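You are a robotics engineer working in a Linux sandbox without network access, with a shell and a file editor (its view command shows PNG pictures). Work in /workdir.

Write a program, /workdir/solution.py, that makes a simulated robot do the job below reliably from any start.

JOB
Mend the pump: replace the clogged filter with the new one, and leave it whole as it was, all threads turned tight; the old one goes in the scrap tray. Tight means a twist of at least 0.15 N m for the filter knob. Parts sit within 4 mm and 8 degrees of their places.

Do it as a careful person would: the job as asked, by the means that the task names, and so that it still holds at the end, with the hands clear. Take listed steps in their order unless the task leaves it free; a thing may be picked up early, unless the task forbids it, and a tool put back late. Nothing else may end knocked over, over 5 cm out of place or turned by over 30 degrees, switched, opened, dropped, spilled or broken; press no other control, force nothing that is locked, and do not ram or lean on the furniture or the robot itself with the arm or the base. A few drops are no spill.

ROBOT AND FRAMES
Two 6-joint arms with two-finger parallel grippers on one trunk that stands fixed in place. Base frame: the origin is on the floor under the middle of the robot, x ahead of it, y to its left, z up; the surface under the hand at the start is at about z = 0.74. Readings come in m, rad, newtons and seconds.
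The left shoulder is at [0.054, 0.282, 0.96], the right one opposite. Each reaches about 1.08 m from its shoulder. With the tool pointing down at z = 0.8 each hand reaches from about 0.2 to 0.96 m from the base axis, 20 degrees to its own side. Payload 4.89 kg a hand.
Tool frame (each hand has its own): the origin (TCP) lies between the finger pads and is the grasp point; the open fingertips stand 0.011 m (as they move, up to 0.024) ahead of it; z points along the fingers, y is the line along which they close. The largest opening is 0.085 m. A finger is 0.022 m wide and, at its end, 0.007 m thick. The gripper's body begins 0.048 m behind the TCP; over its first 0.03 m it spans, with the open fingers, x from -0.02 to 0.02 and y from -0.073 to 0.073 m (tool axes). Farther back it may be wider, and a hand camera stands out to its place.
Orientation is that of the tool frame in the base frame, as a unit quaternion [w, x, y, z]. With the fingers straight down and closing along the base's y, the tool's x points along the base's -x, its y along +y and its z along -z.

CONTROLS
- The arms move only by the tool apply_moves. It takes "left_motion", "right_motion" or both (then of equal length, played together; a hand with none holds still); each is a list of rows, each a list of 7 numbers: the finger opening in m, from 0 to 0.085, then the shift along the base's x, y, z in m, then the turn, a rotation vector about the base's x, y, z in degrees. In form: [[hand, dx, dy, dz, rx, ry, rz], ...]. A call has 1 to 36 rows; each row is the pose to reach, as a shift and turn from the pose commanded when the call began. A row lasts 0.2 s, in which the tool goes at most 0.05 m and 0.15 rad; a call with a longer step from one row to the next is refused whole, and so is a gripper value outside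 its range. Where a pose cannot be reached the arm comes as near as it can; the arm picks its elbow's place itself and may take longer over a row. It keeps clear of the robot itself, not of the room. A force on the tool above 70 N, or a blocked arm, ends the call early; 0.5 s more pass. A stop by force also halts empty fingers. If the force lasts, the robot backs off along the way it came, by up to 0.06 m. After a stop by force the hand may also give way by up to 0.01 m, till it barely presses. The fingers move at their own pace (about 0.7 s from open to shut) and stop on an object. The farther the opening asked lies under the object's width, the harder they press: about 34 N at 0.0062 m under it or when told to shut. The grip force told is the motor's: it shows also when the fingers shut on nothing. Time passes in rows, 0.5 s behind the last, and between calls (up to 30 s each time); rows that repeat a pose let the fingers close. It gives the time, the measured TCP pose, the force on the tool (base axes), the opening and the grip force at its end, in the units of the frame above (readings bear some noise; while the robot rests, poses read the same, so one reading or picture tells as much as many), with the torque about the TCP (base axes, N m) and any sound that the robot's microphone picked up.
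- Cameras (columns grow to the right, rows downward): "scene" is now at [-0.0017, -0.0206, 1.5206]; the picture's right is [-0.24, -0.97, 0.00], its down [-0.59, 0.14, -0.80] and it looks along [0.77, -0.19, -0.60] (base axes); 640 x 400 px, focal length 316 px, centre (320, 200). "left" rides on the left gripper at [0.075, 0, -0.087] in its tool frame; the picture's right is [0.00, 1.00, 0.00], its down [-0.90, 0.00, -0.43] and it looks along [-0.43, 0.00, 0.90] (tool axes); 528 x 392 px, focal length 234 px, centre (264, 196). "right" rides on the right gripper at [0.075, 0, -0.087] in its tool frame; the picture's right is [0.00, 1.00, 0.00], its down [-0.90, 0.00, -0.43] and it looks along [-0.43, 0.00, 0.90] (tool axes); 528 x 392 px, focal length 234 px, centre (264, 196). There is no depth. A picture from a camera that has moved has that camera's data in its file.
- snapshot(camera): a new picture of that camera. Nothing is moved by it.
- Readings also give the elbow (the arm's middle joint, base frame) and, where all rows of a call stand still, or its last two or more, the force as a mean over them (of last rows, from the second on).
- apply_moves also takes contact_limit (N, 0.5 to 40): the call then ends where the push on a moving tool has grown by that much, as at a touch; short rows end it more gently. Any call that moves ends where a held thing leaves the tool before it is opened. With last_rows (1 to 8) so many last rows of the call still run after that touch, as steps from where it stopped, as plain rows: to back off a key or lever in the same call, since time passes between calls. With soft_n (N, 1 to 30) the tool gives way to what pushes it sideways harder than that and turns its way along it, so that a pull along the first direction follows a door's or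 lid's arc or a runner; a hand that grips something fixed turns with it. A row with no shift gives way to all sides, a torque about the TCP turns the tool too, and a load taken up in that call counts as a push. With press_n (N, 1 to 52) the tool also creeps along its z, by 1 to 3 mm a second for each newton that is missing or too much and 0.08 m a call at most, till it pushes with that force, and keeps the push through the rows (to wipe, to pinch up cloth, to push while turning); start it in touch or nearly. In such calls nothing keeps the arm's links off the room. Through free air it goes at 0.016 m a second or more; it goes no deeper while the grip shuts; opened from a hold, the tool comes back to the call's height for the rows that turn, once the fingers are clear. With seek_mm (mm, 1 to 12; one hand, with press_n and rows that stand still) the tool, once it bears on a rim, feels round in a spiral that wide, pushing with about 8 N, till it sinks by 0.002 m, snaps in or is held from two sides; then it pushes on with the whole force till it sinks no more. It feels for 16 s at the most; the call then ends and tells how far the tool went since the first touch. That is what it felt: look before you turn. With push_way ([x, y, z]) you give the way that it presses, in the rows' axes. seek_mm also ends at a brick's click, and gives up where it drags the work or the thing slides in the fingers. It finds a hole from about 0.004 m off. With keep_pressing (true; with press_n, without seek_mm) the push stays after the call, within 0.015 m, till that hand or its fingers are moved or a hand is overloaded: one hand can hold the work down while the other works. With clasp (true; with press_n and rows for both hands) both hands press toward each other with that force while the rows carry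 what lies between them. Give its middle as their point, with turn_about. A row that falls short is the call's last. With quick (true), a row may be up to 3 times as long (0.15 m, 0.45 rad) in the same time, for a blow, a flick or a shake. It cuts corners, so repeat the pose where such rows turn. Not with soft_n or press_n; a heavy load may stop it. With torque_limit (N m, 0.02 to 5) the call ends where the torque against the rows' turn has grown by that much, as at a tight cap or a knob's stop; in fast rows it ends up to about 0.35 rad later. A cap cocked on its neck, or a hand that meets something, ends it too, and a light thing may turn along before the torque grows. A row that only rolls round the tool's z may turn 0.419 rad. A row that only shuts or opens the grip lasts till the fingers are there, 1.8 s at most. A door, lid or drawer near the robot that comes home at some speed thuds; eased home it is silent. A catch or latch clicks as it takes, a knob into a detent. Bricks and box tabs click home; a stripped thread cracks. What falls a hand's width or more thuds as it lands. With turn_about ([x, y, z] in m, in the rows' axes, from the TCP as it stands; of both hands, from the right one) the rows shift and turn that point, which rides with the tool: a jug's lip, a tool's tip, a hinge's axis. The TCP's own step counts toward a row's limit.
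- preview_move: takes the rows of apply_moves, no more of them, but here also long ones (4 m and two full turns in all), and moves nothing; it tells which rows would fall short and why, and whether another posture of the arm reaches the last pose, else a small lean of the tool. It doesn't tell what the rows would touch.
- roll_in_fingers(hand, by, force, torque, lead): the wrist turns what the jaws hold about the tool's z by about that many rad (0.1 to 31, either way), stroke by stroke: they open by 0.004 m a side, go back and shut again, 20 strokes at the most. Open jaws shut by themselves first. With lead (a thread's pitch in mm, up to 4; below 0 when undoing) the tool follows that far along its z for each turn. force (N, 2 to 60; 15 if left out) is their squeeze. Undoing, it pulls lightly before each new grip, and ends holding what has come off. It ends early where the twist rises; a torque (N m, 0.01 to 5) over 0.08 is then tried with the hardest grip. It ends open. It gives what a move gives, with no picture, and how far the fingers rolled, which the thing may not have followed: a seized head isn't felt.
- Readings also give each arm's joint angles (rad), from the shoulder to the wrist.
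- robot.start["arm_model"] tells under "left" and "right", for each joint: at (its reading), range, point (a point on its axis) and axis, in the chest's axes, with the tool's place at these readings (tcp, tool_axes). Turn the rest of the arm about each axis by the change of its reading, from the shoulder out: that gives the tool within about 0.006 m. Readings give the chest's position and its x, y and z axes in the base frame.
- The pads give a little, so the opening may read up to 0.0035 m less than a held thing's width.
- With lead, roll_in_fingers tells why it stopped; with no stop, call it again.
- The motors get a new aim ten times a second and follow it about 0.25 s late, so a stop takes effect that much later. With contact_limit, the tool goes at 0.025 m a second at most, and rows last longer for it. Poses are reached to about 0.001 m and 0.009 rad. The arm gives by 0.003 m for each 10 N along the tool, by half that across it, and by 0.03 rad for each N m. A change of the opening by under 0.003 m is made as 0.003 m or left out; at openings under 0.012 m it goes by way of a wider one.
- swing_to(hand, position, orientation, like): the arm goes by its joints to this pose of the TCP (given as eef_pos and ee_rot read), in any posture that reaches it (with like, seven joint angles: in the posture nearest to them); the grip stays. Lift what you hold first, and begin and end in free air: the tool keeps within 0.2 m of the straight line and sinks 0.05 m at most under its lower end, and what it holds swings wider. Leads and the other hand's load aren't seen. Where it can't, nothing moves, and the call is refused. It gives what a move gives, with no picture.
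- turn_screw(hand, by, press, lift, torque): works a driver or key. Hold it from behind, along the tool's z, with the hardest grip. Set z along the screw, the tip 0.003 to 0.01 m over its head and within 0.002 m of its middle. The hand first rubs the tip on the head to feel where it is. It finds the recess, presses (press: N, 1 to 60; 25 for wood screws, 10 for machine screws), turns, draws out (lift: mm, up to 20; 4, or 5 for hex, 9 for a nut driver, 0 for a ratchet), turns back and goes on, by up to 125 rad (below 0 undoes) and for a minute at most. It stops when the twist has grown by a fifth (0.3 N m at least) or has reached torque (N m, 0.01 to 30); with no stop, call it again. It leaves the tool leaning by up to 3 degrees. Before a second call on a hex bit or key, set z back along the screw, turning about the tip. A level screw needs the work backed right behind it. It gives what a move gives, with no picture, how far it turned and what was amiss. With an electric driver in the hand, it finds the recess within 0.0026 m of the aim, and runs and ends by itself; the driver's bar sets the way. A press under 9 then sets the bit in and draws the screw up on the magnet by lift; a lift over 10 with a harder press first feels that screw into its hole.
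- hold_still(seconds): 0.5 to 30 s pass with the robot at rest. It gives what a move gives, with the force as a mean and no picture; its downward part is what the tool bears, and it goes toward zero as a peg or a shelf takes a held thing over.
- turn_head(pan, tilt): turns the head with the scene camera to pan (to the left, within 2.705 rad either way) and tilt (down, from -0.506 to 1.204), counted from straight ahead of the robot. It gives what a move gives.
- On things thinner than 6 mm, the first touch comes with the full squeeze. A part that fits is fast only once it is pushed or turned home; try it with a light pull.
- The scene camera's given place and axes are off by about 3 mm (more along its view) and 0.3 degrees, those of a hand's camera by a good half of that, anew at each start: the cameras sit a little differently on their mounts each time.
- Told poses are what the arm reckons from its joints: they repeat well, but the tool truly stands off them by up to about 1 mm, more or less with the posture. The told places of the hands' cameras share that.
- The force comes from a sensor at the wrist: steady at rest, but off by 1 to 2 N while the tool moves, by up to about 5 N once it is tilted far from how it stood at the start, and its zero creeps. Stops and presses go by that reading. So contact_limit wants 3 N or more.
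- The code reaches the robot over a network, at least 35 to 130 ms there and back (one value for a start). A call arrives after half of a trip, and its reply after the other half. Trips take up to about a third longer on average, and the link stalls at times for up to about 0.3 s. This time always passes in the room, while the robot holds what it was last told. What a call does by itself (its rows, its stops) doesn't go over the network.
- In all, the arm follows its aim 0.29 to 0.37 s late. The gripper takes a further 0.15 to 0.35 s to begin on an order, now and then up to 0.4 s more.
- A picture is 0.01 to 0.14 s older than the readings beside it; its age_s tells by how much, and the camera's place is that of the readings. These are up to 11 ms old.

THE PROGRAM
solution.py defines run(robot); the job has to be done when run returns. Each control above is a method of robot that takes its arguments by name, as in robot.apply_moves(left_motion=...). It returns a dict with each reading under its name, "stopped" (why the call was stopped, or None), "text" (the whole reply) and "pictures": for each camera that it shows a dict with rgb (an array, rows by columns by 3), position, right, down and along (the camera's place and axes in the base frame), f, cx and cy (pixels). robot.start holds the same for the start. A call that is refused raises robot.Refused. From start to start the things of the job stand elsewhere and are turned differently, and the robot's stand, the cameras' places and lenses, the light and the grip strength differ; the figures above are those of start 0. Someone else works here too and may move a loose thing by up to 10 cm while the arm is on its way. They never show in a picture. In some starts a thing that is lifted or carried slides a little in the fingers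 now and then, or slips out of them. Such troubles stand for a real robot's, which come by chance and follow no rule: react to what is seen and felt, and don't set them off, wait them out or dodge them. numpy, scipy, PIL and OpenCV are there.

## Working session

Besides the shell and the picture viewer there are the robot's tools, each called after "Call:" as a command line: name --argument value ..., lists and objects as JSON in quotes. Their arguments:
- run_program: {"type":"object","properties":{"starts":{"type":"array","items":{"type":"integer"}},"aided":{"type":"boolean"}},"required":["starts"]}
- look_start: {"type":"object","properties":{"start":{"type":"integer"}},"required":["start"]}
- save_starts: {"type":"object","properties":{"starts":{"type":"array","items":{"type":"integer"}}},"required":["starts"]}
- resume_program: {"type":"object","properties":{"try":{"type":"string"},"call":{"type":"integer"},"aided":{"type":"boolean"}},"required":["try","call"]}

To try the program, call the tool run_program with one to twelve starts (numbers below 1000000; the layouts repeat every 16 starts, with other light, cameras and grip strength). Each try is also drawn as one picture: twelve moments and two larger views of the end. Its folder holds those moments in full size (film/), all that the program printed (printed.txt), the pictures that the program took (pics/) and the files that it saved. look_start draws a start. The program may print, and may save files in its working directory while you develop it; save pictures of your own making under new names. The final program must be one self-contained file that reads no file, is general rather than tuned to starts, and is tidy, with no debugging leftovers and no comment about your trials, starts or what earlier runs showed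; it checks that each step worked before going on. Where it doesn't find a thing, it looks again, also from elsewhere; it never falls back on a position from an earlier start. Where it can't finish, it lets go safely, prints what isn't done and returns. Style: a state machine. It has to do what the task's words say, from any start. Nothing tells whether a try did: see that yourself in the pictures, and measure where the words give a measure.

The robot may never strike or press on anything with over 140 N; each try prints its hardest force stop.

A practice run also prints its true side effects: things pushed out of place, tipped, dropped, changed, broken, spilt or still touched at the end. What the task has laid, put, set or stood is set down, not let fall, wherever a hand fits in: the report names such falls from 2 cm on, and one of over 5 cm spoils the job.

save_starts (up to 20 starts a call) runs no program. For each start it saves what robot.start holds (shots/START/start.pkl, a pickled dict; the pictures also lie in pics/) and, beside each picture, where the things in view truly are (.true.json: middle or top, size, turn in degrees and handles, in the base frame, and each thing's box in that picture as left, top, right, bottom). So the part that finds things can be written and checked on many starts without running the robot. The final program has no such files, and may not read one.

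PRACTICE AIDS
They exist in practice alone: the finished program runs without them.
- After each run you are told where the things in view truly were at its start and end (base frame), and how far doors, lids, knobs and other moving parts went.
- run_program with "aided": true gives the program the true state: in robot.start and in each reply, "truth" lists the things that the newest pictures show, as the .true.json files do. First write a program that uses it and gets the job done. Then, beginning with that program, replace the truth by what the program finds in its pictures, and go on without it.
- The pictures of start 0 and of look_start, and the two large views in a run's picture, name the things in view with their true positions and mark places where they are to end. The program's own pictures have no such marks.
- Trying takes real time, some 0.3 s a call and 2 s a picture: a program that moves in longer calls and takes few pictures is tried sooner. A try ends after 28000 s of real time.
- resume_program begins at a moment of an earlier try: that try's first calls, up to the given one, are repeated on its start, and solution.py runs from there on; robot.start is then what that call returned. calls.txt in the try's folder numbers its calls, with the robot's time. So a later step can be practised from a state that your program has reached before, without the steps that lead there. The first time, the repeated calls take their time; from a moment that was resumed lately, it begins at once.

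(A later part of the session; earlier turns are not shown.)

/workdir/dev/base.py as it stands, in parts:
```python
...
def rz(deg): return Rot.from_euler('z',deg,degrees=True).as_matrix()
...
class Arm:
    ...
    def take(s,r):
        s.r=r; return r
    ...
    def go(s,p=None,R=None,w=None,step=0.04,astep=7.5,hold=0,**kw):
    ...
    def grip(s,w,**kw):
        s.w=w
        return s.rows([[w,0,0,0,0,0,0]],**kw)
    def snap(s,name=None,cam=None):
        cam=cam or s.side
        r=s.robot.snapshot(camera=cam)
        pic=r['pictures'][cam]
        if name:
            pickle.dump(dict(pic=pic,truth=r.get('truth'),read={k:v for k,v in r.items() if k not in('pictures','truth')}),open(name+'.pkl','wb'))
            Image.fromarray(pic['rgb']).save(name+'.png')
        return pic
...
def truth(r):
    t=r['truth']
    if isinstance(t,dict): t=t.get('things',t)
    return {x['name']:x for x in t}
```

Call:
run_program --starts '[1,5,11,14]' --aided true

```text
start 1: the program ran to its end; ended at 409 s after 149 calls; force stops 0; side effects: none; picture: runs/008_start1/film.png
truly, at the start (base frame, m): new filter middle [0.816, 0.189, 0.771], turned -90.0 degrees; filter cage middle [0.781, -0.03, 0.833], turned -90.0 degrees; filter end plate middle [0.781, -0.03, 0.859], turned -90.0 degrees; filter knob middle [0.781, -0.03, 0.875], turned -90.0 degrees; clogged filter middle [0.781, -0.03, 0.831], turned -90.0 degrees; pump scrap top [0.801, -0.215, 0.758], turned -90.0 degrees; scrap tray middle [0.801, -0.215, 0.765], turned -90.0 degrees; bath water pump middle [0.795, -0.03, 0.812], turned -90.0 degrees; small yellow t-shirt middle [0.899, -0.451, 0.772], its own corners (two of the hem, then the upper outer ends) [[0.82, -0.456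, 0.741], [0.892, -0.447, 0.741], [0.948, -0.549, 0.741], [0.844, -0.374, 0.741]], the middle of its top edge [0.983, -0.473, 0.745], 20% lying open; slate service board middle [0.781, -0.03, 0.759], turned -90.0 degrees
truly, at the end (base frame, m): new filter middle [0.781, -0.031, 0.831], turned -73.0 degrees; filter cage middle [0.782, -0.03, 0.833], turned -88.0 degrees; filter end plate middle [0.78, -0.031, 0.859], turned -91.0 degrees; filter knob middle [0.781, -0.03, 0.875], turned -97.0 degrees; clogged filter middle [0.801, -0.215, 0.775], turned -89.0 degrees; pump scrap top [0.801, -0.215, 0.758], turned -90.0 degrees; bath water pump middle [0.795, -0.03, 0.812], turned -89.0 degrees; slate service board middle [0.781, -0.03, 0.759], turned -90.0 degrees; scrap tray middle [0.801, -0.215, 0.765], turned -90.0 degrees; pump leaflet middle [0.991, -0.03, 0.873], turned -90.0 degrees
 'stopped: it has come off its thread and is still held']
!! MOVED t 145.6 knob [ 0.781 -0.03   0.877] -> [ 0.781 -0.03   0.884] tilt 0 right [ 0.7812 -0.0298  0.9003]
   t 145.6 ['fingers rolled: -12.566', 'strokes: 5', 'stopped: it has come off its thread and is still held']
put knob [ 0.6364 -0.0297  0.7655] [ 0.636 -0.03   0.749]
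plan plate ('right', np.float64(0.0), np.float64(0.0), np.float64(0.02), np.float64(0.074), np.float64(0.174))
gripped plate t 165.3 0.026 39.4 [-0.2, -0.3, 0.0]
put plate [0.6353 0.0599 0.7686] [0.635 0.06  0.747]
plan cage ('right', np.float64(0.0), np.float64(0.0), np.float64(0.02), np.float64(0.082), np.float64(0.274))
gripped cage t 183.5 0.0467 19.8 [0.4, -0.8, -0.3]
put cage [ 0.6365 -0.1202  0.7772] [ 0.636 -0.12   0.759]
plan old ('right', np.float64(0.0), np.float64(0.0), np.float64(0.02), np.float64(0.082), np.float64(0.152))
gripped old t 201.7 0.0328 5.2 [0.6, -0.4, 1.4]
put old [ 0.8014 -0.2146  0.7939] [ 0.801 -0.215  0.775]
plan new ('left', np.float64(0.0), np.float64(0.0), np.float64(0.073), np.float64(0.11), np.float64(0.053))
gripped new t 226.3 0.0325 3.3 [0.3, 1.3, 0.8]
down new t 231.9 [ 0.7816 -0.0298  0.9053] [ 0.782 -0.029  0.87 ] 1 [0.0, 1.1, -1.0]
!! MOVED t 233.7 new [ 0.782 -0.029  0.887] -> [ 0.781 -0.031  0.831] tilt 0 left [ 0.7814 -0.0297  0.9053]
plan cage ('right', np.float64(0.0), np.float64(0.0), np.float64(0.077), np.float64(0.247), np.float64(0.082))
gripped cage t 247.1 0.0467 19.2 [0.2, -0.4, 0.0]
down cage t 257.1 [ 0.7805 -0.0303  0.8508] [ 0.781 -0.03   0.814] 0 [0.2, -0.6, 0.8]
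plan plate ('right', np.float64(0.0), np.float64(0.0), np.float64(0.074), np.float64(0.151), np.float64(0.084))
gripped plate t 266.9 0.026 37.8 [0.2, -0.9, 0.4]
down plate t 273.7 [ 0.7813 -0.0298  0.8805] [ 0.782 -0.03   0.852] 0 [-0.3, -0.5, 0.6]
plan knob ('right', np.float64(0.0), np.float64(0.0), np.float64(0.063), np.float64(0.202), np.float64(0.085))
gripped knob t 282.7 0.0299 36.3 [-0.1, -0.2, 0.1]
down knob t 287.7 [ 0.7806 -0.0304  0.8952] [ 0.781 -0.03   0.87 ] 0 [0.1, -0.4, -0.1]
   t 354.9 ['fingers rolled: 17.977', 'strokes: 7']
   t 404.7 ['fingers rolled: 7.103', 'strokes: 5', 'stopped: the twist at the wrist rose to the torque asked for']
{'knob': ([0.781, -0.03, 0.875], 0), 'plate': ([0.78, -0.031, 0.859], 0), 'cage': ([0.782, -0.03, 0.833], 0), 'old': ([0.801, -0.215, 0.775], 0), 'new': ([0.781, -0.031, 0.831], 0), 'tray': ([0.801, -0.215, 0.765], 0), 'pump': ([0.795, -0.03, 0.812], 0)}

start 5: the program ran to its end; ended at 427 s after 169 calls; force stops 0; side effects: none; picture: runs/008_start5/film.png
truly, at the start (base frame, m): new filter middle [0.805, -0.094, 0.771], turned 103.0 degrees; filter cage middle [0.731, -0.03, 0.833], turned -90.0 degrees; filter end plate middle [0.731, -0.03, 0.859], turned -90.0 degrees; filter knob middle [0.731, -0.03, 0.875], turned -90.0 degrees; clogged filter middle [0.731, -0.03, 0.831], turned -90.0 degrees; pump scrap top [0.751, -0.215, 0.758], turned -90.0 degrees; bath water pump middle [0.745, -0.03, 0.812], turned -90.0 degrees; small yellow t-shirt middle [0.849, -0.451, 0.772], its own corners (two of the hem, then the upper outer ends) [[0.77, -0.455, 0.741], [0.842, -0.447, 0.741], [0.898, -0.549, 0.741], [0.794, -0.374, 0.741]], the middle of its top edge [0.933, -0.473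, 0.745], 20% lying open; slate service board middle [0.731, -0.03, 0.759], turned -90.0 degrees; scrap tray middle [0.751, -0.215, 0.765], turned -90.0 degrees
truly, at the end (base frame, m): new filter middle [0.732, -0.03, 0.831], turned -31.0 degrees; filter cage middle [0.73, -0.03, 0.833], turned -88.0 degrees; filter end plate middle [0.731, -0.03, 0.859], turned -89.0 degrees; filter knob middle [0.731, -0.03, 0.875], turned -75.0 degrees; clogged filter middle [0.751, -0.215, 0.775], turned -89.0 degrees; pump scrap top [0.751, -0.215, 0.758], turned -90.0 degrees; bath water pump middle [0.745, -0.03, 0.812], turned -89.0 degrees; slate service board middle [0.731, -0.03, 0.759], turned -90.0 degrees; scrap tray middle [0.751, -0.215, 0.765], turned -90.0 degrees; pump leaflet middle [0.941, -0.03, 0.873], turned -90.0 degrees
249]
plan knob ('right', np.float64(90.0), np.float64(0.0), np.float64(-0.005), np.float64(0.139), np.float64(0.271))
!! MOVED t 156.5 knob [ 0.663 -0.023  0.763] -> [0.685 0.047 0.763] tilt 0 right [ 0.6613 -0.0292  0.9152]
plan knob ('right', np.float64(75.0), np.float64(0.0), np.float64(0.01), np.float64(0.12), np.float64(0.271))
gripped knob t 167.8 0.0296 36.1 [-0.1, -0.1, 0.9]
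put knob [ 0.5862 -0.0299  0.7661] [ 0.586 -0.03   0.749]
plan plate ('right', np.float64(0.0), np.float64(0.0), np.float64(0.02), np.float64(0.116), np.float64(0.212))
gripped plate t 187.0 0.026 35.2 [-0.1, -0.3, -0.2]
put plate [0.5858 0.0601 0.7692] [0.586 0.06  0.747]
plan cage ('right', np.float64(0.0), np.float64(0.0), np.float64(0.02), np.float64(0.124), np.float64(0.319))
gripped cage t 205.4 0.0468 18.1 [0.0, -0.1, 1.0]
put cage [ 0.586  -0.1204  0.7768] [ 0.586 -0.12   0.759]
plan old ('right', np.float64(0.0), np.float64(0.0), np.float64(0.02), np.float64(0.124), np.float64(0.2))
gripped old t 224.2 0.0328 5.1 [-0.2, -0.1, 1.0]
put old [ 0.7507 -0.2149  0.7933] [ 0.751 -0.215  0.775]
plan new ('right', np.float64(135.0), np.float64(0.0), np.float64(0.016), np.float64(0.088), np.float64(0.125))
gripped new t 246.6 0.032 4.1 [1.1, -0.1, 2.2]
down new t 258.7 [ 0.7313 -0.03    0.8494] [ 0.732 -0.03   0.814] 0 [-1.1, -0.9, 0.6]
plan cage ('right', np.float64(0.0), np.float64(0.0), np.float64(0.077), np.float64(0.288), np.float64(0.124))
gripped cage t 269.4 0.0468 18.4 [0.0, 0.5, -0.8]
down cage t 278.6 [ 0.7309 -0.0297  0.8516] [ 0.731 -0.029  0.814] 0 [0.8, -0.9, 0.5]
plan plate ('right', np.float64(0.0), np.float64(0.0), np.float64(0.073), np.float64(0.186), np.float64(0.127))
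gripped plate t 288.6 0.026 35.0 [0.1, -0.6, 1.1]
down plate t 295.4 [ 0.7311 -0.0302  0.8803] [ 0.731 -0.03   0.852] 0 [0.0, -0.1, 0.4]
plan knob ('right', np.float64(0.0), np.float64(0.0), np.float64(0.063), np.float64(0.241), np.float64(0.127))
gripped knob t 305.0 0.0296 30.7 [-0.2, 0.5, 0.4]
down knob t 310.3 [ 0.7311 -0.0304  0.8959] [ 0.731 -0.03   0.87 ] 0 [-0.7, -0.3, 0.3]
   t 375.1 ['fingers rolled: 17.977', 'strokes: 7']
   t 422.4 ['fingers rolled: 7.226', 'strokes: 5', 'stopped: the twist at the wrist rose to the torque asked for']
{'knob': ([0.731, -0.03, 0.875], 0), 'plate': ([0.731, -0.03, 0.859], 0), 'cage': ([0.73, -0.03, 0.833], 0), 'old': ([0.751, -0.215, 0.775], 0), 'new': ([0.732, -0.03, 0.831], 0), 'tray': ([0.751, -0.215, 0.765], 0), 'pump': ([0.745, -0.03, 0.812], 0)}

start 11: the program ran to its end; ended at 214 s after 73 calls; force stops 1, the hardest at 78 N; side effects: none; picture: runs/008_start11/film.png
truly, at the start (base frame, m): new filter middle [0.852, 0.291, 0.771], turned -99.0 degrees; filter cage middle [0.781, 0.12, 0.833], turned -90.0 degrees; filter end plate middle [0.781, 0.12, 0.859], turned -90.0 degrees; filter knob middle [0.781, 0.12, 0.875], turned -90.0 degrees; clogged filter middle [0.781, 0.12, 0.831], turned -90.0 degrees; pump scrap top [0.801, -0.065, 0.758], turned -90.0 degrees; scrap tray middle [0.801, -0.065, 0.765], turned -90.0 degrees; bath water pump middle [0.795, 0.12, 0.812], turned -90.0 degrees; small yellow t-shirt middle [0.899, -0.301, 0.772], its own corners (two of the hem, then the upper outer ends) [[0.82, -0.306, 0.741], [0.892, -0.297, 0.741], [0.948, -0.399, 0.741], [0.844, -0.224, 0.741]], the middle of its top edge [0.983, -0.323, 0.745], 20% lying open; slate service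 board middle [0.781, 0.12, 0.759], turned -90.0 degrees
truly, at the end (base frame, m): new filter middle [0.858, 0.237, 0.771], turned -99.0 degrees; filter cage middle [0.637, 0.03, 0.759], turned -89.0 degrees; filter end plate middle [0.636, 0.21, 0.747], turned -89.0 degrees; filter knob middle [0.635, 0.12, 0.749], turned -90.0 degrees; clogged filter middle [0.789, 0.0, 0.771], turned 107.0 degrees; pump scrap top [0.806, -0.118, 0.758], turned -90.0 degrees; bath water pump middle [0.801, 0.066, 0.812], turned -90.0 degrees; slate service board middle [0.787, 0.066, 0.759], turned -90.0 degrees; scrap tray middle [0.806, -0.118, 0.765], turned -90.0 degrees; pump leaflet middle [0.998, 0.113, 0.873], turned -91.0 degrees; small yellow t-shirt middle [0.899, -0.301, 0.772], its own corners (two of the hem, then the upper outer ends) [[0.82, -0.306, 0.741], [0.892, -0.297, 0.741], [0.948, -0.399, 0.741], [0.844, -0.224, 0.741]], the middle of its top edge [0.983, -0.323, 0.745], 20% lying open
1 35.2 [0.3, -0.4, 0.1]
put plate [0.6363 0.2102 0.7686] [0.636 0.21  0.747]
plan cage ('left', np.float64(0.0), np.float64(0.0), np.float64(0.02), np.float64(0.12), np.float64(0.228))
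gripped cage t 187.2 0.0468 20.5 [0.4, 0.0, 1.0]
put cage [0.6366 0.03   0.7765] [0.637 0.03  0.759]
plan old ('left', np.float64(0.0), np.float64(0.0), np.float64(0.02), np.float64(0.119), np.float64(0.035))
   t 207.1 ['stopped in row 1 (left hand): the held thing left the tool; the commanded pose is now the measured one']
gripped old t 207.1 0.0357 5.0 [0.2, -0.7, 0.7]
   t 207.1 ['stopped in row 1 (left hand): the held thing left the tool; the commanded pose is now the measured one']
   t 208.8 ['stopped in row 5 (left hand): the held thing left the tool; the commanded pose is now the measured one']
!! SLIDE t 208.8 old [-0.1 -0.1  7.7] tilt 2 at [0.781, 0.119, 0.885] tcp [0.7806 0.1195 0.9112] w 0.0327 6.0
   t 210.7 ['stopped in row 4 (left hand): the held thing left the tool; the commanded pose is now the measured one']
!! SLIDE t 210.7 old [3.5 3.7 9.6] tilt 40 at [0.788, 0.048, 0.882] tcp [0.7911 0.0435 0.9177] w 0.0315 3.2
!! MOVED t 210.7 new [0.852 0.291 0.771] -> [0.858 0.237 0.771] tilt 0 left [0.7911 0.0435 0.9177]
!! MOVED t 210.7 tray [ 0.801 -0.065  0.765] -> [ 0.806 -0.118  0.765] tilt 0 left [0.7911 0.0435 0.9177]
!! MOVED t 210.7 pump [0.795 0.12  0.812] -> [0.801 0.063 0.814] tilt 4 left [0.7911 0.0435 0.9177]
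   t 211.9 ['stops so far: 1, the hardest at 78 N', 'stopped in row 4 (left hand): the force on the tool passed its limit at 78 N (the readings are from after the ']
!! SLIDE t 211.9 old [  6.6 -38.3 107.2] tilt 180 at [0.789, 0.0, 0.771] tcp [0.7963 0.0263 0.916 ] w 0.0291 0.1
!! LOST old {'name': 'clogged filter', 'centre': [0.789, 0.0, 0.771], 'size': [0.038, 0.038, 0.034], 'yaw': 107.0, 'tilt': 180, 'foot_top_z': [0.754, 0.788]}
   t 214.0 ['stops so far: 1, the hardest at 78 N']
!! lies {'name': 'clogged filter', 'centre': [0.789, 0.0, 0.771], 'size': [0.038, 0.038, 0.034], 'yaw': 107.0, 'tilt': 180, 'foot_top_z': [0.754, 0.788]}
NOT UPRIGHT old {'name': 'clogged filter', 'centre': [0.789, 0.0, 0.771], 'size': [0.038, 0.038, 0.034], 'yaw': 107.0, 'tilt': 180, 'foot_top_z': [0.754, 0.788]}
gave up
{'knob': ([0.635, 0.12, 0.749], 0), 'plate': ([0.636, 0.21, 0.747], 0), 'cage': ([0.637, 0.03, 0.759], 0), 'old': ([0.789, 0.0, 0.771], 180), 'new': ([0.858, 0.237, 0.771], 0), 'tray': ([0.806, -0.118, 0.765], 0), 'pump': ([0.801, 0.066, 0.812], 0)}

start 14: the program ran to its end; ended at 168 s after 38 calls; force stops 0; side effects: none; picture: runs/008_start14/film.png
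truly, at the start (base frame, m): new filter middle [0.874, -0.121, 0.771], turned 125.0 degrees; filter cage middle [0.831, -0.03, 0.833], turned -90.0 degrees; filter end plate middle [0.831, -0.03, 0.859], turned -90.0 degrees; filter knob middle [0.831, -0.03, 0.875], turned -90.0 degrees; clogged filter middle [0.831, -0.03, 0.831], turned -90.0 degrees; pump scrap top [0.851, -0.215, 0.758], turned -90.0 degrees
truly, at the end (base frame, m): new filter middle [0.874, -0.121, 0.771], turned 125.0 degrees; filter cage middle [0.835, -0.021, 0.856], turned -179.0 degrees; filter end plate middle [0.87, 0.085, 0.761], turned 172.0 degrees; filter knob middle [0.685, -0.029, 0.749], turned -96.0 degrees; clogged filter middle [0.832, -0.031, 0.831], turned -138.0 degrees; pump scrap top [0.851, -0.215, 0.758], turned -90.0 degrees; bath water pump middle [0.845, -0.031, 0.812], turned -90.0 degrees; slate service board middle [0.831, -0.03, 0.759], turned -90.0 degrees; scrap tray middle [0.851, -0.215, 0.765], turned -90.0 degrees; pump leaflet middle [1.041, -0.03, 0.873], turned -90.0 degrees
   t 83.4 ['fingers rolled: -15.533', 'strokes: 6']
   t 144.7 ['fingers rolled: -12.566', 'strokes: 5', 'stopped: it has come off its thread and is still held']
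!! MOVED t 144.7 knob [ 0.831 -0.03   0.877] -> [ 0.832 -0.03   0.885] tilt 2 right [ 0.831  -0.0293  0.9034]
   t 144.7 ['fingers rolled: -12.566', 'strokes: 5', 'stopped: it has come off its thread and is still held']
put knob [ 0.6854 -0.0293  0.7677] [ 0.684 -0.029  0.749]
plan plate ('right', np.float64(0.0), np.float64(0.0), np.float64(0.02), np.float64(0.031), np.float64(0.135))
gripped plate t 163.7 0.0261 45.5 [-0.3, 0.4, 0.2]
!! MOVED t 164.8 cage [ 0.831 -0.03   0.833] -> [ 0.831 -0.03   0.856] tilt 0 right [ 0.8306 -0.0302  0.9043]
   t 166.3 ['stopped in row 4 (right hand): the held thing left the tool; the commanded pose is now the measured one']
!! SLIDE t 166.3 plate [-128.7   60.   121.8] tilt 180 at [0.87, 0.086, 0.761] tcp [0.7405 0.0259 0.9041] w 0.0148 0.1
!! MOVED t 166.3 cage [ 0.831 -0.03   0.856] -> [ 0.835 -0.021  0.856] tilt 30 right [0.7405 0.0259 0.9041]
!! LOST plate {'name': 'filter end plate', 'centre': [0.87, 0.086, 0.761], 'size': [0.05, 0.05, 0.014], 'yaw': 172.0, 'tilt': 180, 'foot_top_z': [0.754, 0.768]}
!! lies {'name': 'filter end plate', 'centre': [0.87, 0.085, 0.761], 'size': [0.05, 0.05, 0.014], 'yaw': 172.0, 'tilt': 180, 'foot_top_z': [0.754, 0.768]}
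NOT UPRIGHT plate {'name': 'filter end plate', 'centre': [0.87, 0.085, 0.761], 'size': [0.05, 0.05, 0.014], 'yaw': 172.0, 'tilt': 180, 'foot_top_z': [0.754, 0.768]}
gave up
{'knob': ([0.685, -0.029, 0.749], 0), 'plate': ([0.87, 0.085, 0.761], 180), 'cage': ([0.835, -0.021, 0.856], 29), 'old': ([0.832, -0.031, 0.831], 0), 'new': ([0.874, -0.121, 0.771], 0), 'tray': ([0.851, -0.215, 0.765], 0), 'pump': ([0.845, -0.031, 0.812], 0)}
```

```bash
cd /workdir; for R in $(ls -d runs/* | tail -4); do echo == $R; grep -E '!!|gave|NOT|Trace|Error|correct' $R/printed.txt | cut -c1-220; done
```

```text
== runs/008_start1
!! MOVED t 145.6 knob [ 0.781 -0.03   0.877] -> [ 0.781 -0.03   0.884] tilt 0 right [ 0.7812 -0.0298  0.9003]
!! MOVED t 233.7 new [ 0.782 -0.029  0.887] -> [ 0.781 -0.031  0.831] tilt 0 left [ 0.7814 -0.0297  0.9053]
== runs/008_start11
!! MOVED t 148.2 knob [0.781 0.12  0.877] -> [0.781 0.119 0.884] tilt 2 left [0.781  0.1194 0.9031]
!! SLIDE t 208.8 old [-0.1 -0.1  7.7] tilt 2 at [0.781, 0.119, 0.885] tcp [0.7806 0.1195 0.9112] w 0.0327 6.0
!! SLIDE t 210.7 old [3.5 3.7 9.6] tilt 40 at [0.788, 0.048, 0.882] tcp [0.7911 0.0435 0.9177] w 0.0315 3.2
!! MOVED t 210.7 new [0.852 0.291 0.771] -> [0.858 0.237 0.771] tilt 0 left [0.7911 0.0435 0.9177]
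!! MOVED t 210.7 tray [ 0.801 -0.065  0.765] -> [ 0.806 -0.118  0.765] tilt 0 left [0.7911 0.0435 0.9177]
!! MOVED t 210.7 pump [0.795 0.12  0.812] -> [0.801 0.063 0.814] tilt 4 left [0.7911 0.0435 0.9177]
!! SLIDE t 211.9 old [  6.6 -38.3 107.2] tilt 180 at [0.789, 0.0, 0.771] tcp [0.7963 0.0263 0.916 ] w 0.0291 0.1
!! LOST old {'name': 'clogged filter', 'centre': [0.789, 0.0, 0.771], 'size': [0.038, 0.038, 0.034], 'yaw': 107.0, 'tilt': 180, 'foot_top_z': [0.754, 0.788]}
!! lies {'name': 'clogged filter', 'centre': [0.789, 0.0, 0.771], 'size': [0.038, 0.038, 0.034], 'yaw': 107.0, 'tilt': 180, 'foot_top_z': [0.754, 0.788]}
NOT UPRIGHT old {'name': 'clogged filter', 'centre': [0.789, 0.0, 0.771], 'size': [0.038, 0.038, 0.034], 'yaw': 107.0, 'tilt': 180, 'foot_top_z': [0.754, 0.788]}
gave up
== runs/008_start14
!! MOVED t 144.7 knob [ 0.831 -0.03   0.877] -> [ 0.832 -0.03   0.885] tilt 2 right [ 0.831  -0.0293  0.9034]
!! MOVED t 164.8 cage [ 0.831 -0.03   0.833] -> [ 0.831 -0.03   0.856] tilt 0 right [ 0.8306 -0.0302  0.9043]
!! SLIDE t 166.3 plate [-128.7   60.   121.8] tilt 180 at [0.87, 0.086, 0.761] tcp [0.7405 0.0259 0.9041] w 0.0148 0.1
!! MOVED t 166.3 cage [ 0.831 -0.03   0.856] -> [ 0.835 -0.021  0.856] tilt 30 right [0.7405 0.0259 0.9041]
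!! LOST plate {'name': 'filter end plate', 'centre': [0.87, 0.086, 0.761], 'size': [0.05, 0.05, 0.014], 'yaw': 172.0, 'tilt': 180, 'foot_top_z': [0.754, 0.768]}
!! lies {'name': 'filter end plate', 'centre': [0.87, 0.085, 0.761], 'size': [0.05, 0.05, 0.014], 'yaw': 172.0, 'tilt': 180, 'foot_top_z': [0.754, 0.768]}
NOT UPRIGHT plate {'name': 'filter end plate', 'centre': [0.87, 0.085, 0.761], 'size': [0.05, 0.05, 0.014], 'yaw': 172.0, 'tilt': 180, 'foot_top_z': [0.754, 0.768]}
gave up
== runs/008_start5
!! MOVED t 144.2 knob [ 0.731 -0.03   0.877] -> [ 0.732 -0.03   0.884] tilt 1 right [ 0.7317 -0.0298  0.9026]
!! SLIDE t 148.7 knob [ -4.5 -11.1 121.9] tilt 0 at [0.661, -0.029, 0.763] tcp [ 0.6494 -0.0302  0.9035] w 0.0 0.0
!! LOST knob {'name': 'filter knob', 'centre': [0.661, -0.029, 0.763], 'size': [0.03, 0.03, 0.018], 'yaw': 8.0, 'tilt': 0, 'foot_top_z': [0.754, 0.772]}
!! lies {'name': 'filter knob', 'centre': [0.661, -0.029, 0.763], 'size': [0.03, 0.03, 0.018], 'yaw': 8.0, 'tilt': 0, 'foot_top_z': [0.754, 0.772]}
!! MOVED t 155.1 knob [ 0.661 -0.029  0.763] -> [ 0.663 -0.023  0.763] tilt 0 right [ 0.6614 -0.0292  0.8249]
!! MOVED t 156.5 knob [ 0.663 -0.023  0.763] -> [0.685 0.047 0.763] tilt 0 right [ 0.6613 -0.0292  0.9152]
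```

```bash
cd /workdir; cat > dev/pk.py <<'E'
import sys,pickle
from PIL import Image, ImageDraw
# usage: pk.py out scale cols x0,y0,x1,y1 pkl-files...
out=sys.argv[1]; sc=float(sys.argv[2]); cols=int(sys.argv[3]); box=[int(v) for v in sys.argv[4].split(',')]; fs=sys.argv[5:]
ims=[Image.fromarray(pickle.load(open(f,'rb'))['pic']['rgb']).crop(box) for f in fs]
ims=[i.resize((int(i.width*sc),int(i.height*sc)),Image.BICUBIC) for i in ims]
w=max(i.width for i in ims); h=max(i.height for i in ims)
W=Image.new('RGB',(w*cols,h*((len(ims)+cols-1)//cols)))
for k,i in enumerate(ims):
    ImageDraw.Draw(i).text((3,3),'/'.join(fs[k].split('/')[-2:])[-40:-4],fill=(255,255,0))
    W.paste(i,((k%cols)*w,(k//cols)*h))
W.save(out)
E
ls runs/008_start14/*.pkl | tail -9; A=runs/008_start14; B=runs/008_start11; python3 dev/pk.py m1.png 2.2 4 174,110,354,310 $A/*plate_above.pkl $A/*plate_pre.pkl $A/*plate_grip.pkl $A/*plate_lifted.pkl $B/*old_pre.pkl $B/*old_grip.pkl $B/*old_lifted.pkl $A/*plate_lost2.pkl; grep -n 'stopped' $B/printed.txt | cut -c1-200 | tail -5
```

```text
runs/008_start14/009_knob_carried.pkl
runs/008_start14/010_knob_parked.pkl
runs/008_start14/011_plate_above.pkl
runs/008_start14/012_plate_pre.pkl
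runs/008_start14/013_plate_grip.pkl
runs/008_start14/014_plate_lifted.pkl
runs/008_start14/015_plate_lost.pkl
runs/008_start14/016_plate_lost_scene.pkl
runs/008_start14/017_plate_lost2.pkl
13:   t 207.1 ['stopped in row 1 (left hand): the held thing left the tool; the commanded pose is now the measured one']
15:   t 207.1 ['stopped in row 1 (left hand): the held thing left the tool; the commanded pose is now the measured one']
16:   t 208.8 ['stopped in row 5 (left hand): the held thing left the tool; the commanded pose is now the measured one']
18:   t 210.7 ['stopped in row 4 (left hand): the held thing left the tool; the commanded pose is now the measured one']
23:   t 211.9 ['stops so far: 1, the hardest at 78 N', 'stopped in row 4 (left hand): the force on the tool passed its limit at 78 N (the readings are from after the ']
```

View /workdir/m1.png

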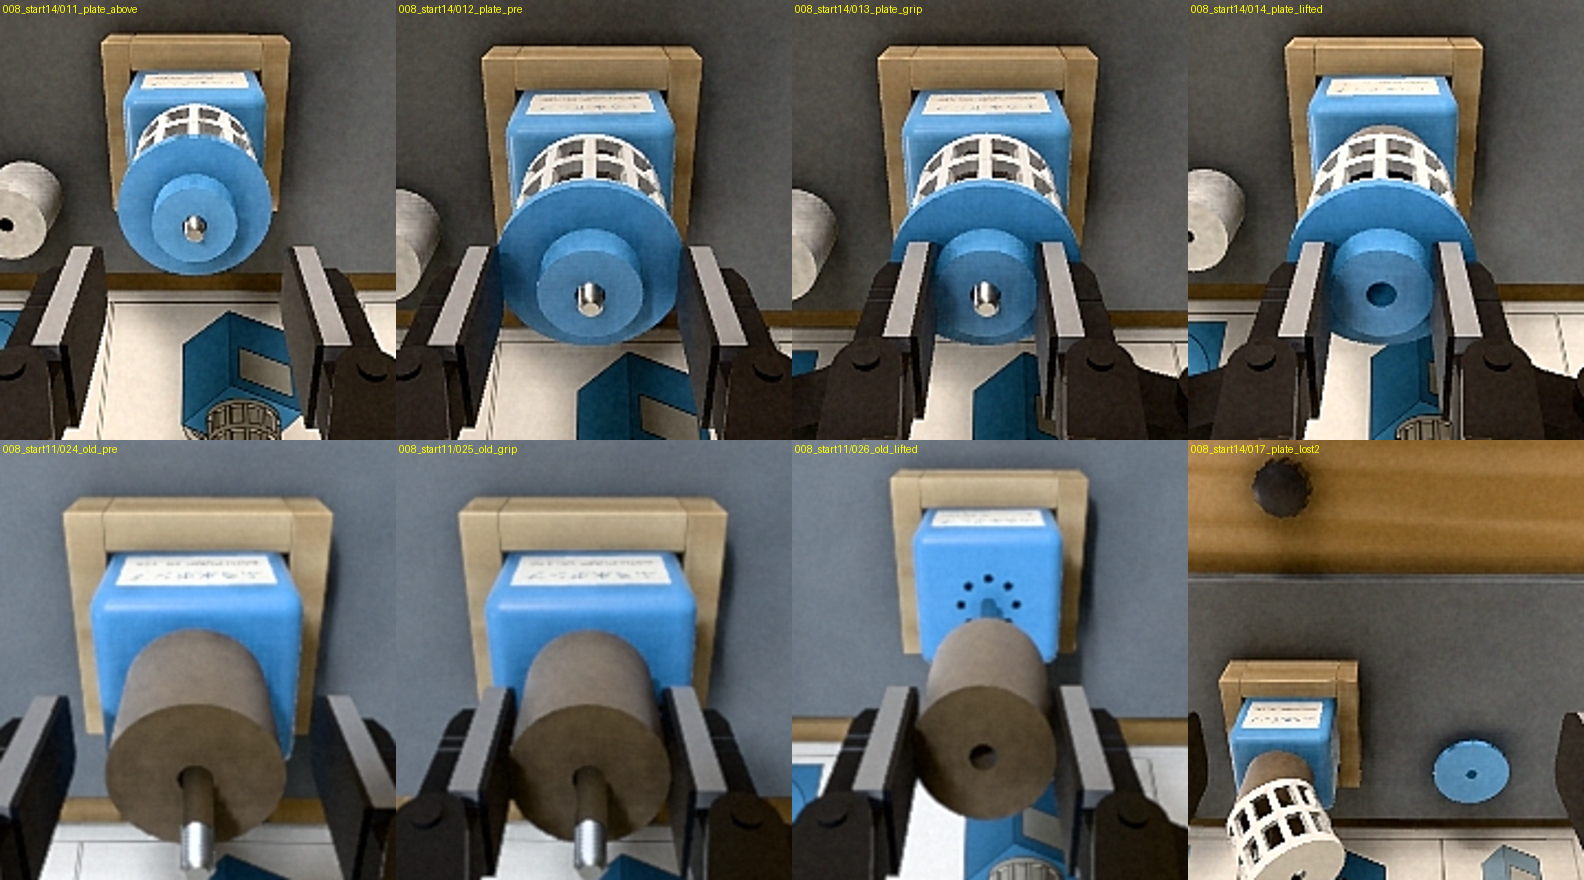

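```bash
cd /workdir; sed -n 24,36p runs/008_start14/calls.txt; cat > dev/e7.py <<'E'
def T(r,n):
    t=truth(r).get(n); return t and (t['centre'],t['yaw'],t['tilt'])
def run(robot):
    A=Arm(robot,'right'); A.w=0.015
    def tq(tag):
        r=A.take(robot.hold_still(seconds=0.5))
        print(tag,r['right_eef_pos'],r['right_mean force'],r['right_ft_torque'],r['right_gripper_width'],r['right_grip_force'],'P',T(r,'filter end plate'),'C',T(r,'filter cage'),'O',T(r,'clogged filter'),r['text'][r['text'].find('head pan'):][31:])
    A.snap(); tq('gripped')
    for i in range(6):
        A.go(A.p+[0,0,0.0007]); tq('up')
    A.go(A.p+[0,0,0.004]); tq('up'); A.snap('up8')
    A.go(R=rz(15)@A.R); tq('twist'); A.go(R=rz(-15)@A.R); tq('twist')
    A.take(robot.hold_still(seconds=3)); tq('wait')
    A.go(A.p+[0.001,0,0]); tq('side'); A.go(A.p+[-0.002,0,0]); tq('side'); A.go(A.p+[0.001,0,0]); tq('side')
    A.go(A.p+[0,0,0.004]); tq('up'); A.snap('up12')
E
cat dev/base.py dev/e7.py > solution.py
```

```text
24 157.2 s snapshot
25 158.5 s apply_moves
26 160.0 s apply_moves
27 160.0 s snapshot
28 162.1 s apply_moves
29 162.2 s snapshot
30 163.7 s apply_moves
31 163.7 s snapshot
32 164.8 s apply_moves
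33 164.9 s snapshot
34 166.3 s apply_moves
35 166.3 s snapshot
36 166.4 s snapshot
```

Call:
resume_program --try "runs/008_start14" --call 31 --aided true

```text
start 14: the program ran to its end; ended at 195 s after 32 calls; force stops 0; side effects: pump plate is still touched; picture: runs/009_start14/film.png
truly, at the start (base frame, m): new filter middle [0.874, -0.121, 0.771], turned 125.0 degrees; filter cage middle [0.831, -0.03, 0.833], turned -90.0 degrees; filter end plate middle [0.831, -0.03, 0.859], turned -90.0 degrees; filter knob middle [0.831, -0.03, 0.875], turned -90.0 degrees; clogged filter middle [0.831, -0.03, 0.831], turned -90.0 degrees; pump scrap top [0.851, -0.215, 0.758], turned -90.0 degrees
truly, at the end (base frame, m): new filter middle [0.874, -0.121, 0.771], turned 125.0 degrees; filter cage middle [0.831, -0.03, 0.845], turned -88.0 degrees; filter end plate middle [0.831, -0.03, 0.871], turned -88.0 degrees; filter knob middle [0.685, -0.029, 0.749], turned -96.0 degrees; clogged filter middle [0.831, -0.03, 0.831], turned -89.0 degrees; pump scrap top [0.851, -0.215, 0.758], turned -90.0 degrees; bath water pump middle [0.845, -0.03, 0.812], turned -89.0 degrees; slate service board middle [0.831, -0.03, 0.759], turned -90.0 degrees; pump leaflet middle [1.041, -0.03, 0.873], turned -90.0 degrees; scrap tray middle [0.851, -0.215, 0.765], turned -90.0 degrees
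, -89.0, 0) 
up [0.8305, -0.0302, 0.8814] [-0.34, 0.11, 0.03] [-0.04, -0.02, 0.03] 0.0261 46.1 P ([0.831, -0.03, 0.86], -89.0, 0) C ([0.831, -0.03, 0.834], -89.0, 0) O ([0.831, -0.03, 0.831], -89.0, 0) 
up [0.8305, -0.0302, 0.8823] [-0.42, 0.08, -0.15] [-0.07, -0.03, 0.03] 0.0261 46.2 P ([0.831, -0.03, 0.861], -89.0, 0) C ([0.831, -0.03, 0.835], -89.0, 0) O ([0.831, -0.03, 0.831], -89.0, 0) 
up [0.8305, -0.0303, 0.8832] [-0.45, 0.13, -0.37] [-0.03, -0.07, 0.02] 0.0261 45.8 P ([0.831, -0.03, 0.862], -89.0, 0) C ([0.831, -0.03, 0.836], -89.0, 0) O ([0.831, -0.03, 0.831], -89.0, 0) 
up [0.8304, -0.0304, 0.8842] [-0.41, 0.1, -0.4] [-0.01, -0.04, 0.02] 0.0261 45.7 P ([0.831, -0.03, 0.862], -89.0, 0) C ([0.831, -0.03, 0.836], -89.0, 0) O ([0.831, -0.03, 0.831], -89.0, 0) 
up [0.8304, -0.0304, 0.8842] [-0.43, 0.16, -0.38] [-0.05, -0.02, 0.03] 0.0261 45.9 P ([0.831, -0.03, 0.862], -89.0, 0) C ([0.831, -0.03, 0.836], -89.0, 0) O ([0.831, -0.03, 0.831], -89.0, 0) 
up [0.8305, -0.0301, 0.8882] [-0.39, 0.11, -0.51] [-0.05, -0.06, 0.01] 0.0261 45.6 P ([0.831, -0.03, 0.867], -89.0, 0) C ([0.831, -0.03, 0.841], -89.0, 0) O ([0.831, -0.03, 0.831], -89.0, 0) 
twist [0.8306, -0.0301, 0.8881] [-0.26, 0.03, -0.72] [-0.02, -0.03, 0.01] 0.0261 45.4 P ([0.831, -0.03, 0.867], -74.0, 0) C ([0.831, -0.03, 0.841], -74.0, 0) O ([0.831, -0.03, 0.831], -89.0, 0) 
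twist [0.8305, -0.03, 0.8892] [-0.21, -0.05, -0.48] [0.03, -0.03, 0.04] 0.0261 46.2 P ([0.831, -0.03, 0.867], -88.0, 0) C ([0.831, -0.03, 0.841], -88.0, 0) O ([0.831, -0.03, 0.831], -89.0, 0) 
wait [0.8305, -0.03, 0.8892] [-0.2, -0.06, -0.45] [0.01, 0.0, 0.04] 0.0261 46.1 P ([0.831, -0.03, 0.867], -88.0, 0) C ([0.831, -0.03, 0.841], -88.0, 0) O ([0.831, -0.03, 0.831], -89.0, 0) 
side [0.8317, -0.0304, 0.889] [-0.19, -0.24, -0.41] [0.0, -0.01, 0.03] 0.0261 45.7 P ([0.832, -0.03, 0.867], -88.0, 0) C ([0.832, -0.03, 0.841], -88.0, 0) O ([0.831, -0.03, 0.831], -89.0, 0) 
side [0.8298, -0.03, 0.8887] [0.74, -0.03, 0.02] [0.04, 0.0, 0.03] 0.0261 45.5 P ([0.83, -0.03, 0.867], -88.0, 0) C ([0.83, -0.03, 0.841], -88.0, 0) O ([0.831, -0.03, 0.831], -89.0, 0) 
side [0.8306, -0.0302, 0.889] [-0.08, -0.1, -0.15] [0.02, -0.03, 0.02] 0.0261 46.1 P ([0.831, -0.03, 0.867], -88.0, 0) C ([0.831, -0.03, 0.841], -88.0, 0) O ([0.831, -0.03, 0.831], -89.0, 0) 
up [0.8307, -0.0302, 0.8927] [-0.41, 0.06, -0.37] [-0.05, -0.06, 0.02] 0.0261 45.4 P ([0.831, -0.03, 0.871], -88.0, 0) C ([0.831, -0.03, 0.845], -88.0, 0) O ([0.831, -0.03, 0.831], -89.0, 0)
```

```bash
cd /workdir; R=$(ls -d runs/* | tail -1); cut -c1-220 $R/printed.txt | head -8
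```

```text
gripped [0.8305, -0.0302, 0.8806] [-0.37, 0.25, 0.33] [-0.07, -0.04, 0.03] 0.0261 45.8 P ([0.831, -0.03, 0.859], -89.0, 0) C ([0.831, -0.03, 0.833], -89.0, 0) O ([0.831, -0.03, 0.831], -89.0, 0) 
up [0.8305, -0.0302, 0.8814] [-0.36, 0.12, 0.02] [-0.05, -0.03, 0.02] 0.0261 45.7 P ([0.831, -0.03, 0.86], -89.0, 0) C ([0.831, -0.03, 0.834], -89.0, 0) O ([0.831, -0.03, 0.831], -89.0, 0) 
up [0.8305, -0.0302, 0.8814] [-0.34, 0.11, 0.03] [-0.04, -0.02, 0.03] 0.0261 46.1 P ([0.831, -0.03, 0.86], -89.0, 0) C ([0.831, -0.03, 0.834], -89.0, 0) O ([0.831, -0.03, 0.831], -89.0, 0) 
up [0.8305, -0.0302, 0.8823] [-0.42, 0.08, -0.15] [-0.07, -0.03, 0.03] 0.0261 46.2 P ([0.831, -0.03, 0.861], -89.0, 0) C ([0.831, -0.03, 0.835], -89.0, 0) O ([0.831, -0.03, 0.831], -89.0, 0) 
up [0.8305, -0.0303, 0.8832] [-0.45, 0.13, -0.37] [-0.03, -0.07, 0.02] 0.0261 45.8 P ([0.831, -0.03, 0.862], -89.0, 0) C ([0.831, -0.03, 0.836], -89.0, 0) O ([0.831, -0.03, 0.831], -89.0, 0) 
up [0.8304, -0.0304, 0.8842] [-0.41, 0.1, -0.4] [-0.01, -0.04, 0.02] 0.0261 45.7 P ([0.831, -0.03, 0.862], -89.0, 0) C ([0.831, -0.03, 0.836], -89.0, 0) O ([0.831, -0.03, 0.831], -89.0, 0) 
up [0.8304, -0.0304, 0.8842] [-0.43, 0.16, -0.38] [-0.05, -0.02, 0.03] 0.0261 45.9 P ([0.831, -0.03, 0.862], -89.0, 0) C ([0.831, -0.03, 0.836], -89.0, 0) O ([0.831, -0.03, 0.831], -89.0, 0) 
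up [0.8305, -0.0301, 0.8882] [-0.39, 0.11, -0.51] [-0.05, -0.06, 0.01] 0.0261 45.6 P ([0.831, -0.03, 0.867], -89.0, 0) C ([0.831, -0.03, 0.841], -89.0, 0) O ([0.831, -0.03, 0.831], -89.0, 0) 
```

```bash
cd /workdir; sed -n 54,68p runs/005_start0/calls.txt | tr '\n' ';'; cat > dev/e8.py <<'E'
def T(r,n):
    t=truth(r).get(n); return t and (t['centre'][2],t['yaw'])
def run(robot):
    A=Arm(robot,'right'); A.w=0.015
    def tq(tag):
        r=A.take(robot.hold_still(seconds=0.5))
        print(tag,r['right_eef_pos'][2],r['right_mean force'],r['right_gripper_width'],r['right_grip_force'],'P',T(r,'filter end plate'),'C',T(r,'filter cage'),'O',T(r,'clogged filter'),'B',T(r,'bath water pump'),r['text'][r['text'].find('head pan'):][31:110])
    def pull(tag,n=5):
        tq(tag+' gripped')
        for i in range(n):
            A.go(A.p+[0,0,0.0006]); tq(tag+' up')
    def push(tag,z,f):
        r=A.go([0.781,-0.03,z-0.008],step=0.001,contact_limit=f); print(r['text'][r['text'].find('head pan'):][31:110]); tq(tag+' pushed')
    def put(xy,z,wopen):
        A.go([0.781,-0.03,0.925],step=0.02);A.go([xy[0],xy[1],A.p[2]]); A.go([xy[0],xy[1],z+0.006]); A.go([xy[0],xy[1],z-0.004],step=0.001,contact_limit=3)
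        A.grip(wopen); A.go([xy[0],xy[1],0.93])
    A.snap(); pull('plate'); push('plate',0.881,15); A.grip(0.04); A.grip(0.015); pull('plate2')
    put((0.64,-0.13),0.74+0.029,0.07)
    A.go([0.781,-0.03,0.93]); A.go([0.781,-0.03,0.85]); A.grip(0.043); A.snap(); pull('cage'); push('cage',0.85,15); A.grip(0.06); A.grip(0.043); pull('cage2')
    put((0.64,-0.23),0.74+0.036,0.06)
    A.go([0.781,-0.03,0.93]); A.go([0.781,-0.03,0.848]); A.snap()
    for w in (0.034,0.031,0.028,0.025,0.02,0.01):
        A.grip(w); print(A.r['stopped']); tq('foam %g'%w); A.snap('foam%g'%w)
    pull('old')
    A.go([0.781,-0.03,0.915],step=0.01); tq('out'); A.snap('foam_out')
E
cat dev/base.py dev/e8.py > solution.py
```

```text
54 203.2 s apply_moves;55 204.7 s apply_moves;56 207.2 s apply_moves;57 208.9 s apply_moves;58 209.8 s apply_moves;59 209.8 s snapshot;60 211.4 s apply_moves;61 212.9 s apply_moves;62 212.9 s snapshot;63 214.3 s apply_moves;64 214.3 s snapshot;65 215.9 s apply_moves;66 215.9 s snapshot;67 217.5 s apply_moves;68 218.4 s apply_moves;
```

Call:
resume_program --try "runs/005_start0" --call 66 --aided true

```text
start 0: the program ran to its end; ended at 332 s after 104 calls; force stops 0; side effects: pump felt old is still touched; picture: runs/010_start0/film.png
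truly, at the start (base frame, m): new filter middle [0.799, 0.189, 0.771], turned 55.0 degrees; filter cage middle [0.781, -0.03, 0.833], turned -90.0 degrees; filter end plate middle [0.781, -0.03, 0.859], turned -90.0 degrees; filter knob middle [0.781, -0.03, 0.875], turned -90.0 degrees; clogged filter middle [0.781, -0.03, 0.831], turned -90.0 degrees; pump scrap top [0.801, -0.215, 0.758], turned -90.0 degrees; bath water pump middle [0.795, -0.03, 0.812], turned -90.0 degrees
truly, at the end (base frame, m): new filter middle [0.799, 0.189, 0.771], turned 55.0 degrees; filter cage middle [0.641, -0.229, 0.759], turned -90.0 degrees; filter end plate middle [0.64, -0.129, 0.747], turned -89.0 degrees; filter knob middle [0.64, -0.029, 0.749], turned -164.0 degrees; clogged filter middle [0.781, -0.03, 0.897], turned -89.0 degrees; pump scrap top [0.801, -0.215, 0.758], turned -90.0 degrees; bath water pump middle [0.795, -0.03, 0.812], turned -89.0 degrees; slate service board middle [0.781, -0.03, 0.759], turned -90.0 degrees; pump leaflet middle [0.993, -0.088, 0.873], turned -90.0 degrees; scrap tray middle [0.801, -0.215, 0.765], turned -90.0 degrees
, -89.0) C (0.836, -90.0) O (0.831, -89.0) B (0.812, -89.0) 

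stopped in row 12 (right hand): the force on the tool changed by as much as wa
cage pushed 0.85 [0.22, 0.14, 1.31] 0.0468 19.7 P (0.747, -89.0) C (0.833, -89.0) O (0.831, -89.0) B (0.812, -89.0) 
cage2 gripped 0.85 [0.2, 0.16, 1.11] 0.0468 19.0 P (0.747, -89.0) C (0.833, -90.0) O (0.831, -89.0) B (0.812, -89.0) 
cage2 up 0.85 [0.21, 0.18, 1.13] 0.0468 19.2 P (0.747, -89.0) C (0.833, -90.0) O (0.831, -89.0) B (0.812, -89.0) 
cage2 up 0.8508 [0.13, 0.51, 0.9] 0.0468 19.5 P (0.747, -89.0) C (0.834, -90.0) O (0.831, -89.0) B (0.812, -89.0) 
cage2 up 0.8508 [0.15, 0.55, 0.94] 0.0468 19.0 P (0.747, -89.0) C (0.834, -90.0) O (0.831, -89.0) B (0.812, -89.0) 
cage2 up 0.8518 [-0.18, 0.2, 0.32] 0.0468 19.2 P (0.747, -89.0) C (0.835, -90.0) O (0.831, -89.0) B (0.812, -89.0) 
cage2 up 0.8518 [-0.21, 0.24, 0.28] 0.0468 19.3 P (0.747, -89.0) C (0.835, -90.0) O (0.831, -89.0) B (0.812, -89.0) 
None
foam 0.034 0.848 [0.01, -0.86, 2.01] 0.0339 3.3 P (0.747, -89.0) C (0.759, -90.0) O (0.831, -89.0) B (0.812, -89.0) 
None
foam 0.031 0.8481 [-0.49, -0.93, 2.06] 0.0405 1.2 P (0.747, -89.0) C (0.759, -90.0) O (0.831, -89.0) B (0.812, -89.0) 
None
foam 0.028 0.8487 [-1.03, -0.41, 3.41] 0.0309 9.6 P (0.747, -89.0) C (0.759, -90.0) O (0.831, -89.0) B (0.812, -89.0) 
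None
foam 0.025 0.8489 [-1.11, -0.52, 3.72] 0.0288 16.8 P (0.747, -89.0) C (0.759, -90.0) O (0.831, -89.0) B (0.812, -89.0) 
None
foam 0.02 0.849 [-1.23, -0.71, 3.86] 0.0273 27.3 P (0.747, -89.0) C (0.759, -90.0) O (0.831, -89.0) B (0.812, -89.0) 
None
foam 0.01 0.849 [-1.18, -0.69, 3.88] 0.0273 26.9 P (0.747, -89.0) C (0.759, -90.0) O (0.831, -89.0) B (0.812, -89.0) 
old gripped 0.849 [-1.23, -0.67, 3.9] 0.0273 27.1 P (0.747, -89.0) C (0.759, -90.0) O (0.831, -89.0) B (0.812, -89.0) 
old up 0.849 [-1.07, -0.31, 0.93] 0.0273 27.7 P (0.747, -89.0) C (0.759, -90.0) O (0.831, -89.0) B (0.812, -89.0) 
old up 0.849 [-1.09, -0.34, 0.73] 0.0273 27.3 P (0.747, -89.0) C (0.759, -90.0) O (0.831, -89.0) B (0.812, -89.0) 
old up 0.8502 [-0.71, -0.1, 0.38] 0.0273 27.5 P (0.747, -89.0) C (0.759, -90.0) O (0.832, -89.0) B (0.812, -89.0) 
old up 0.8502 [-0.7, -0.08, 0.38] 0.0273 27.2 P (0.747, -89.0) C (0.759, -90.0) O (0.832, -89.0) B (0.812, -89.0) 
old up 0.8511 [-0.16, 0.1, 0.11] 0.0273 26.8 P (0.747, -89.0) C (0.759, -90.0) O (0.833, -89.0) B (0.812, -89.0) 
out 0.9148 [-0.55, 0.02, 0.07] 0.0273 27.5 P (0.747, -89.0) C (0.759, -90.0) O (0.897, -89.0) B (0.812, -89.0)
```

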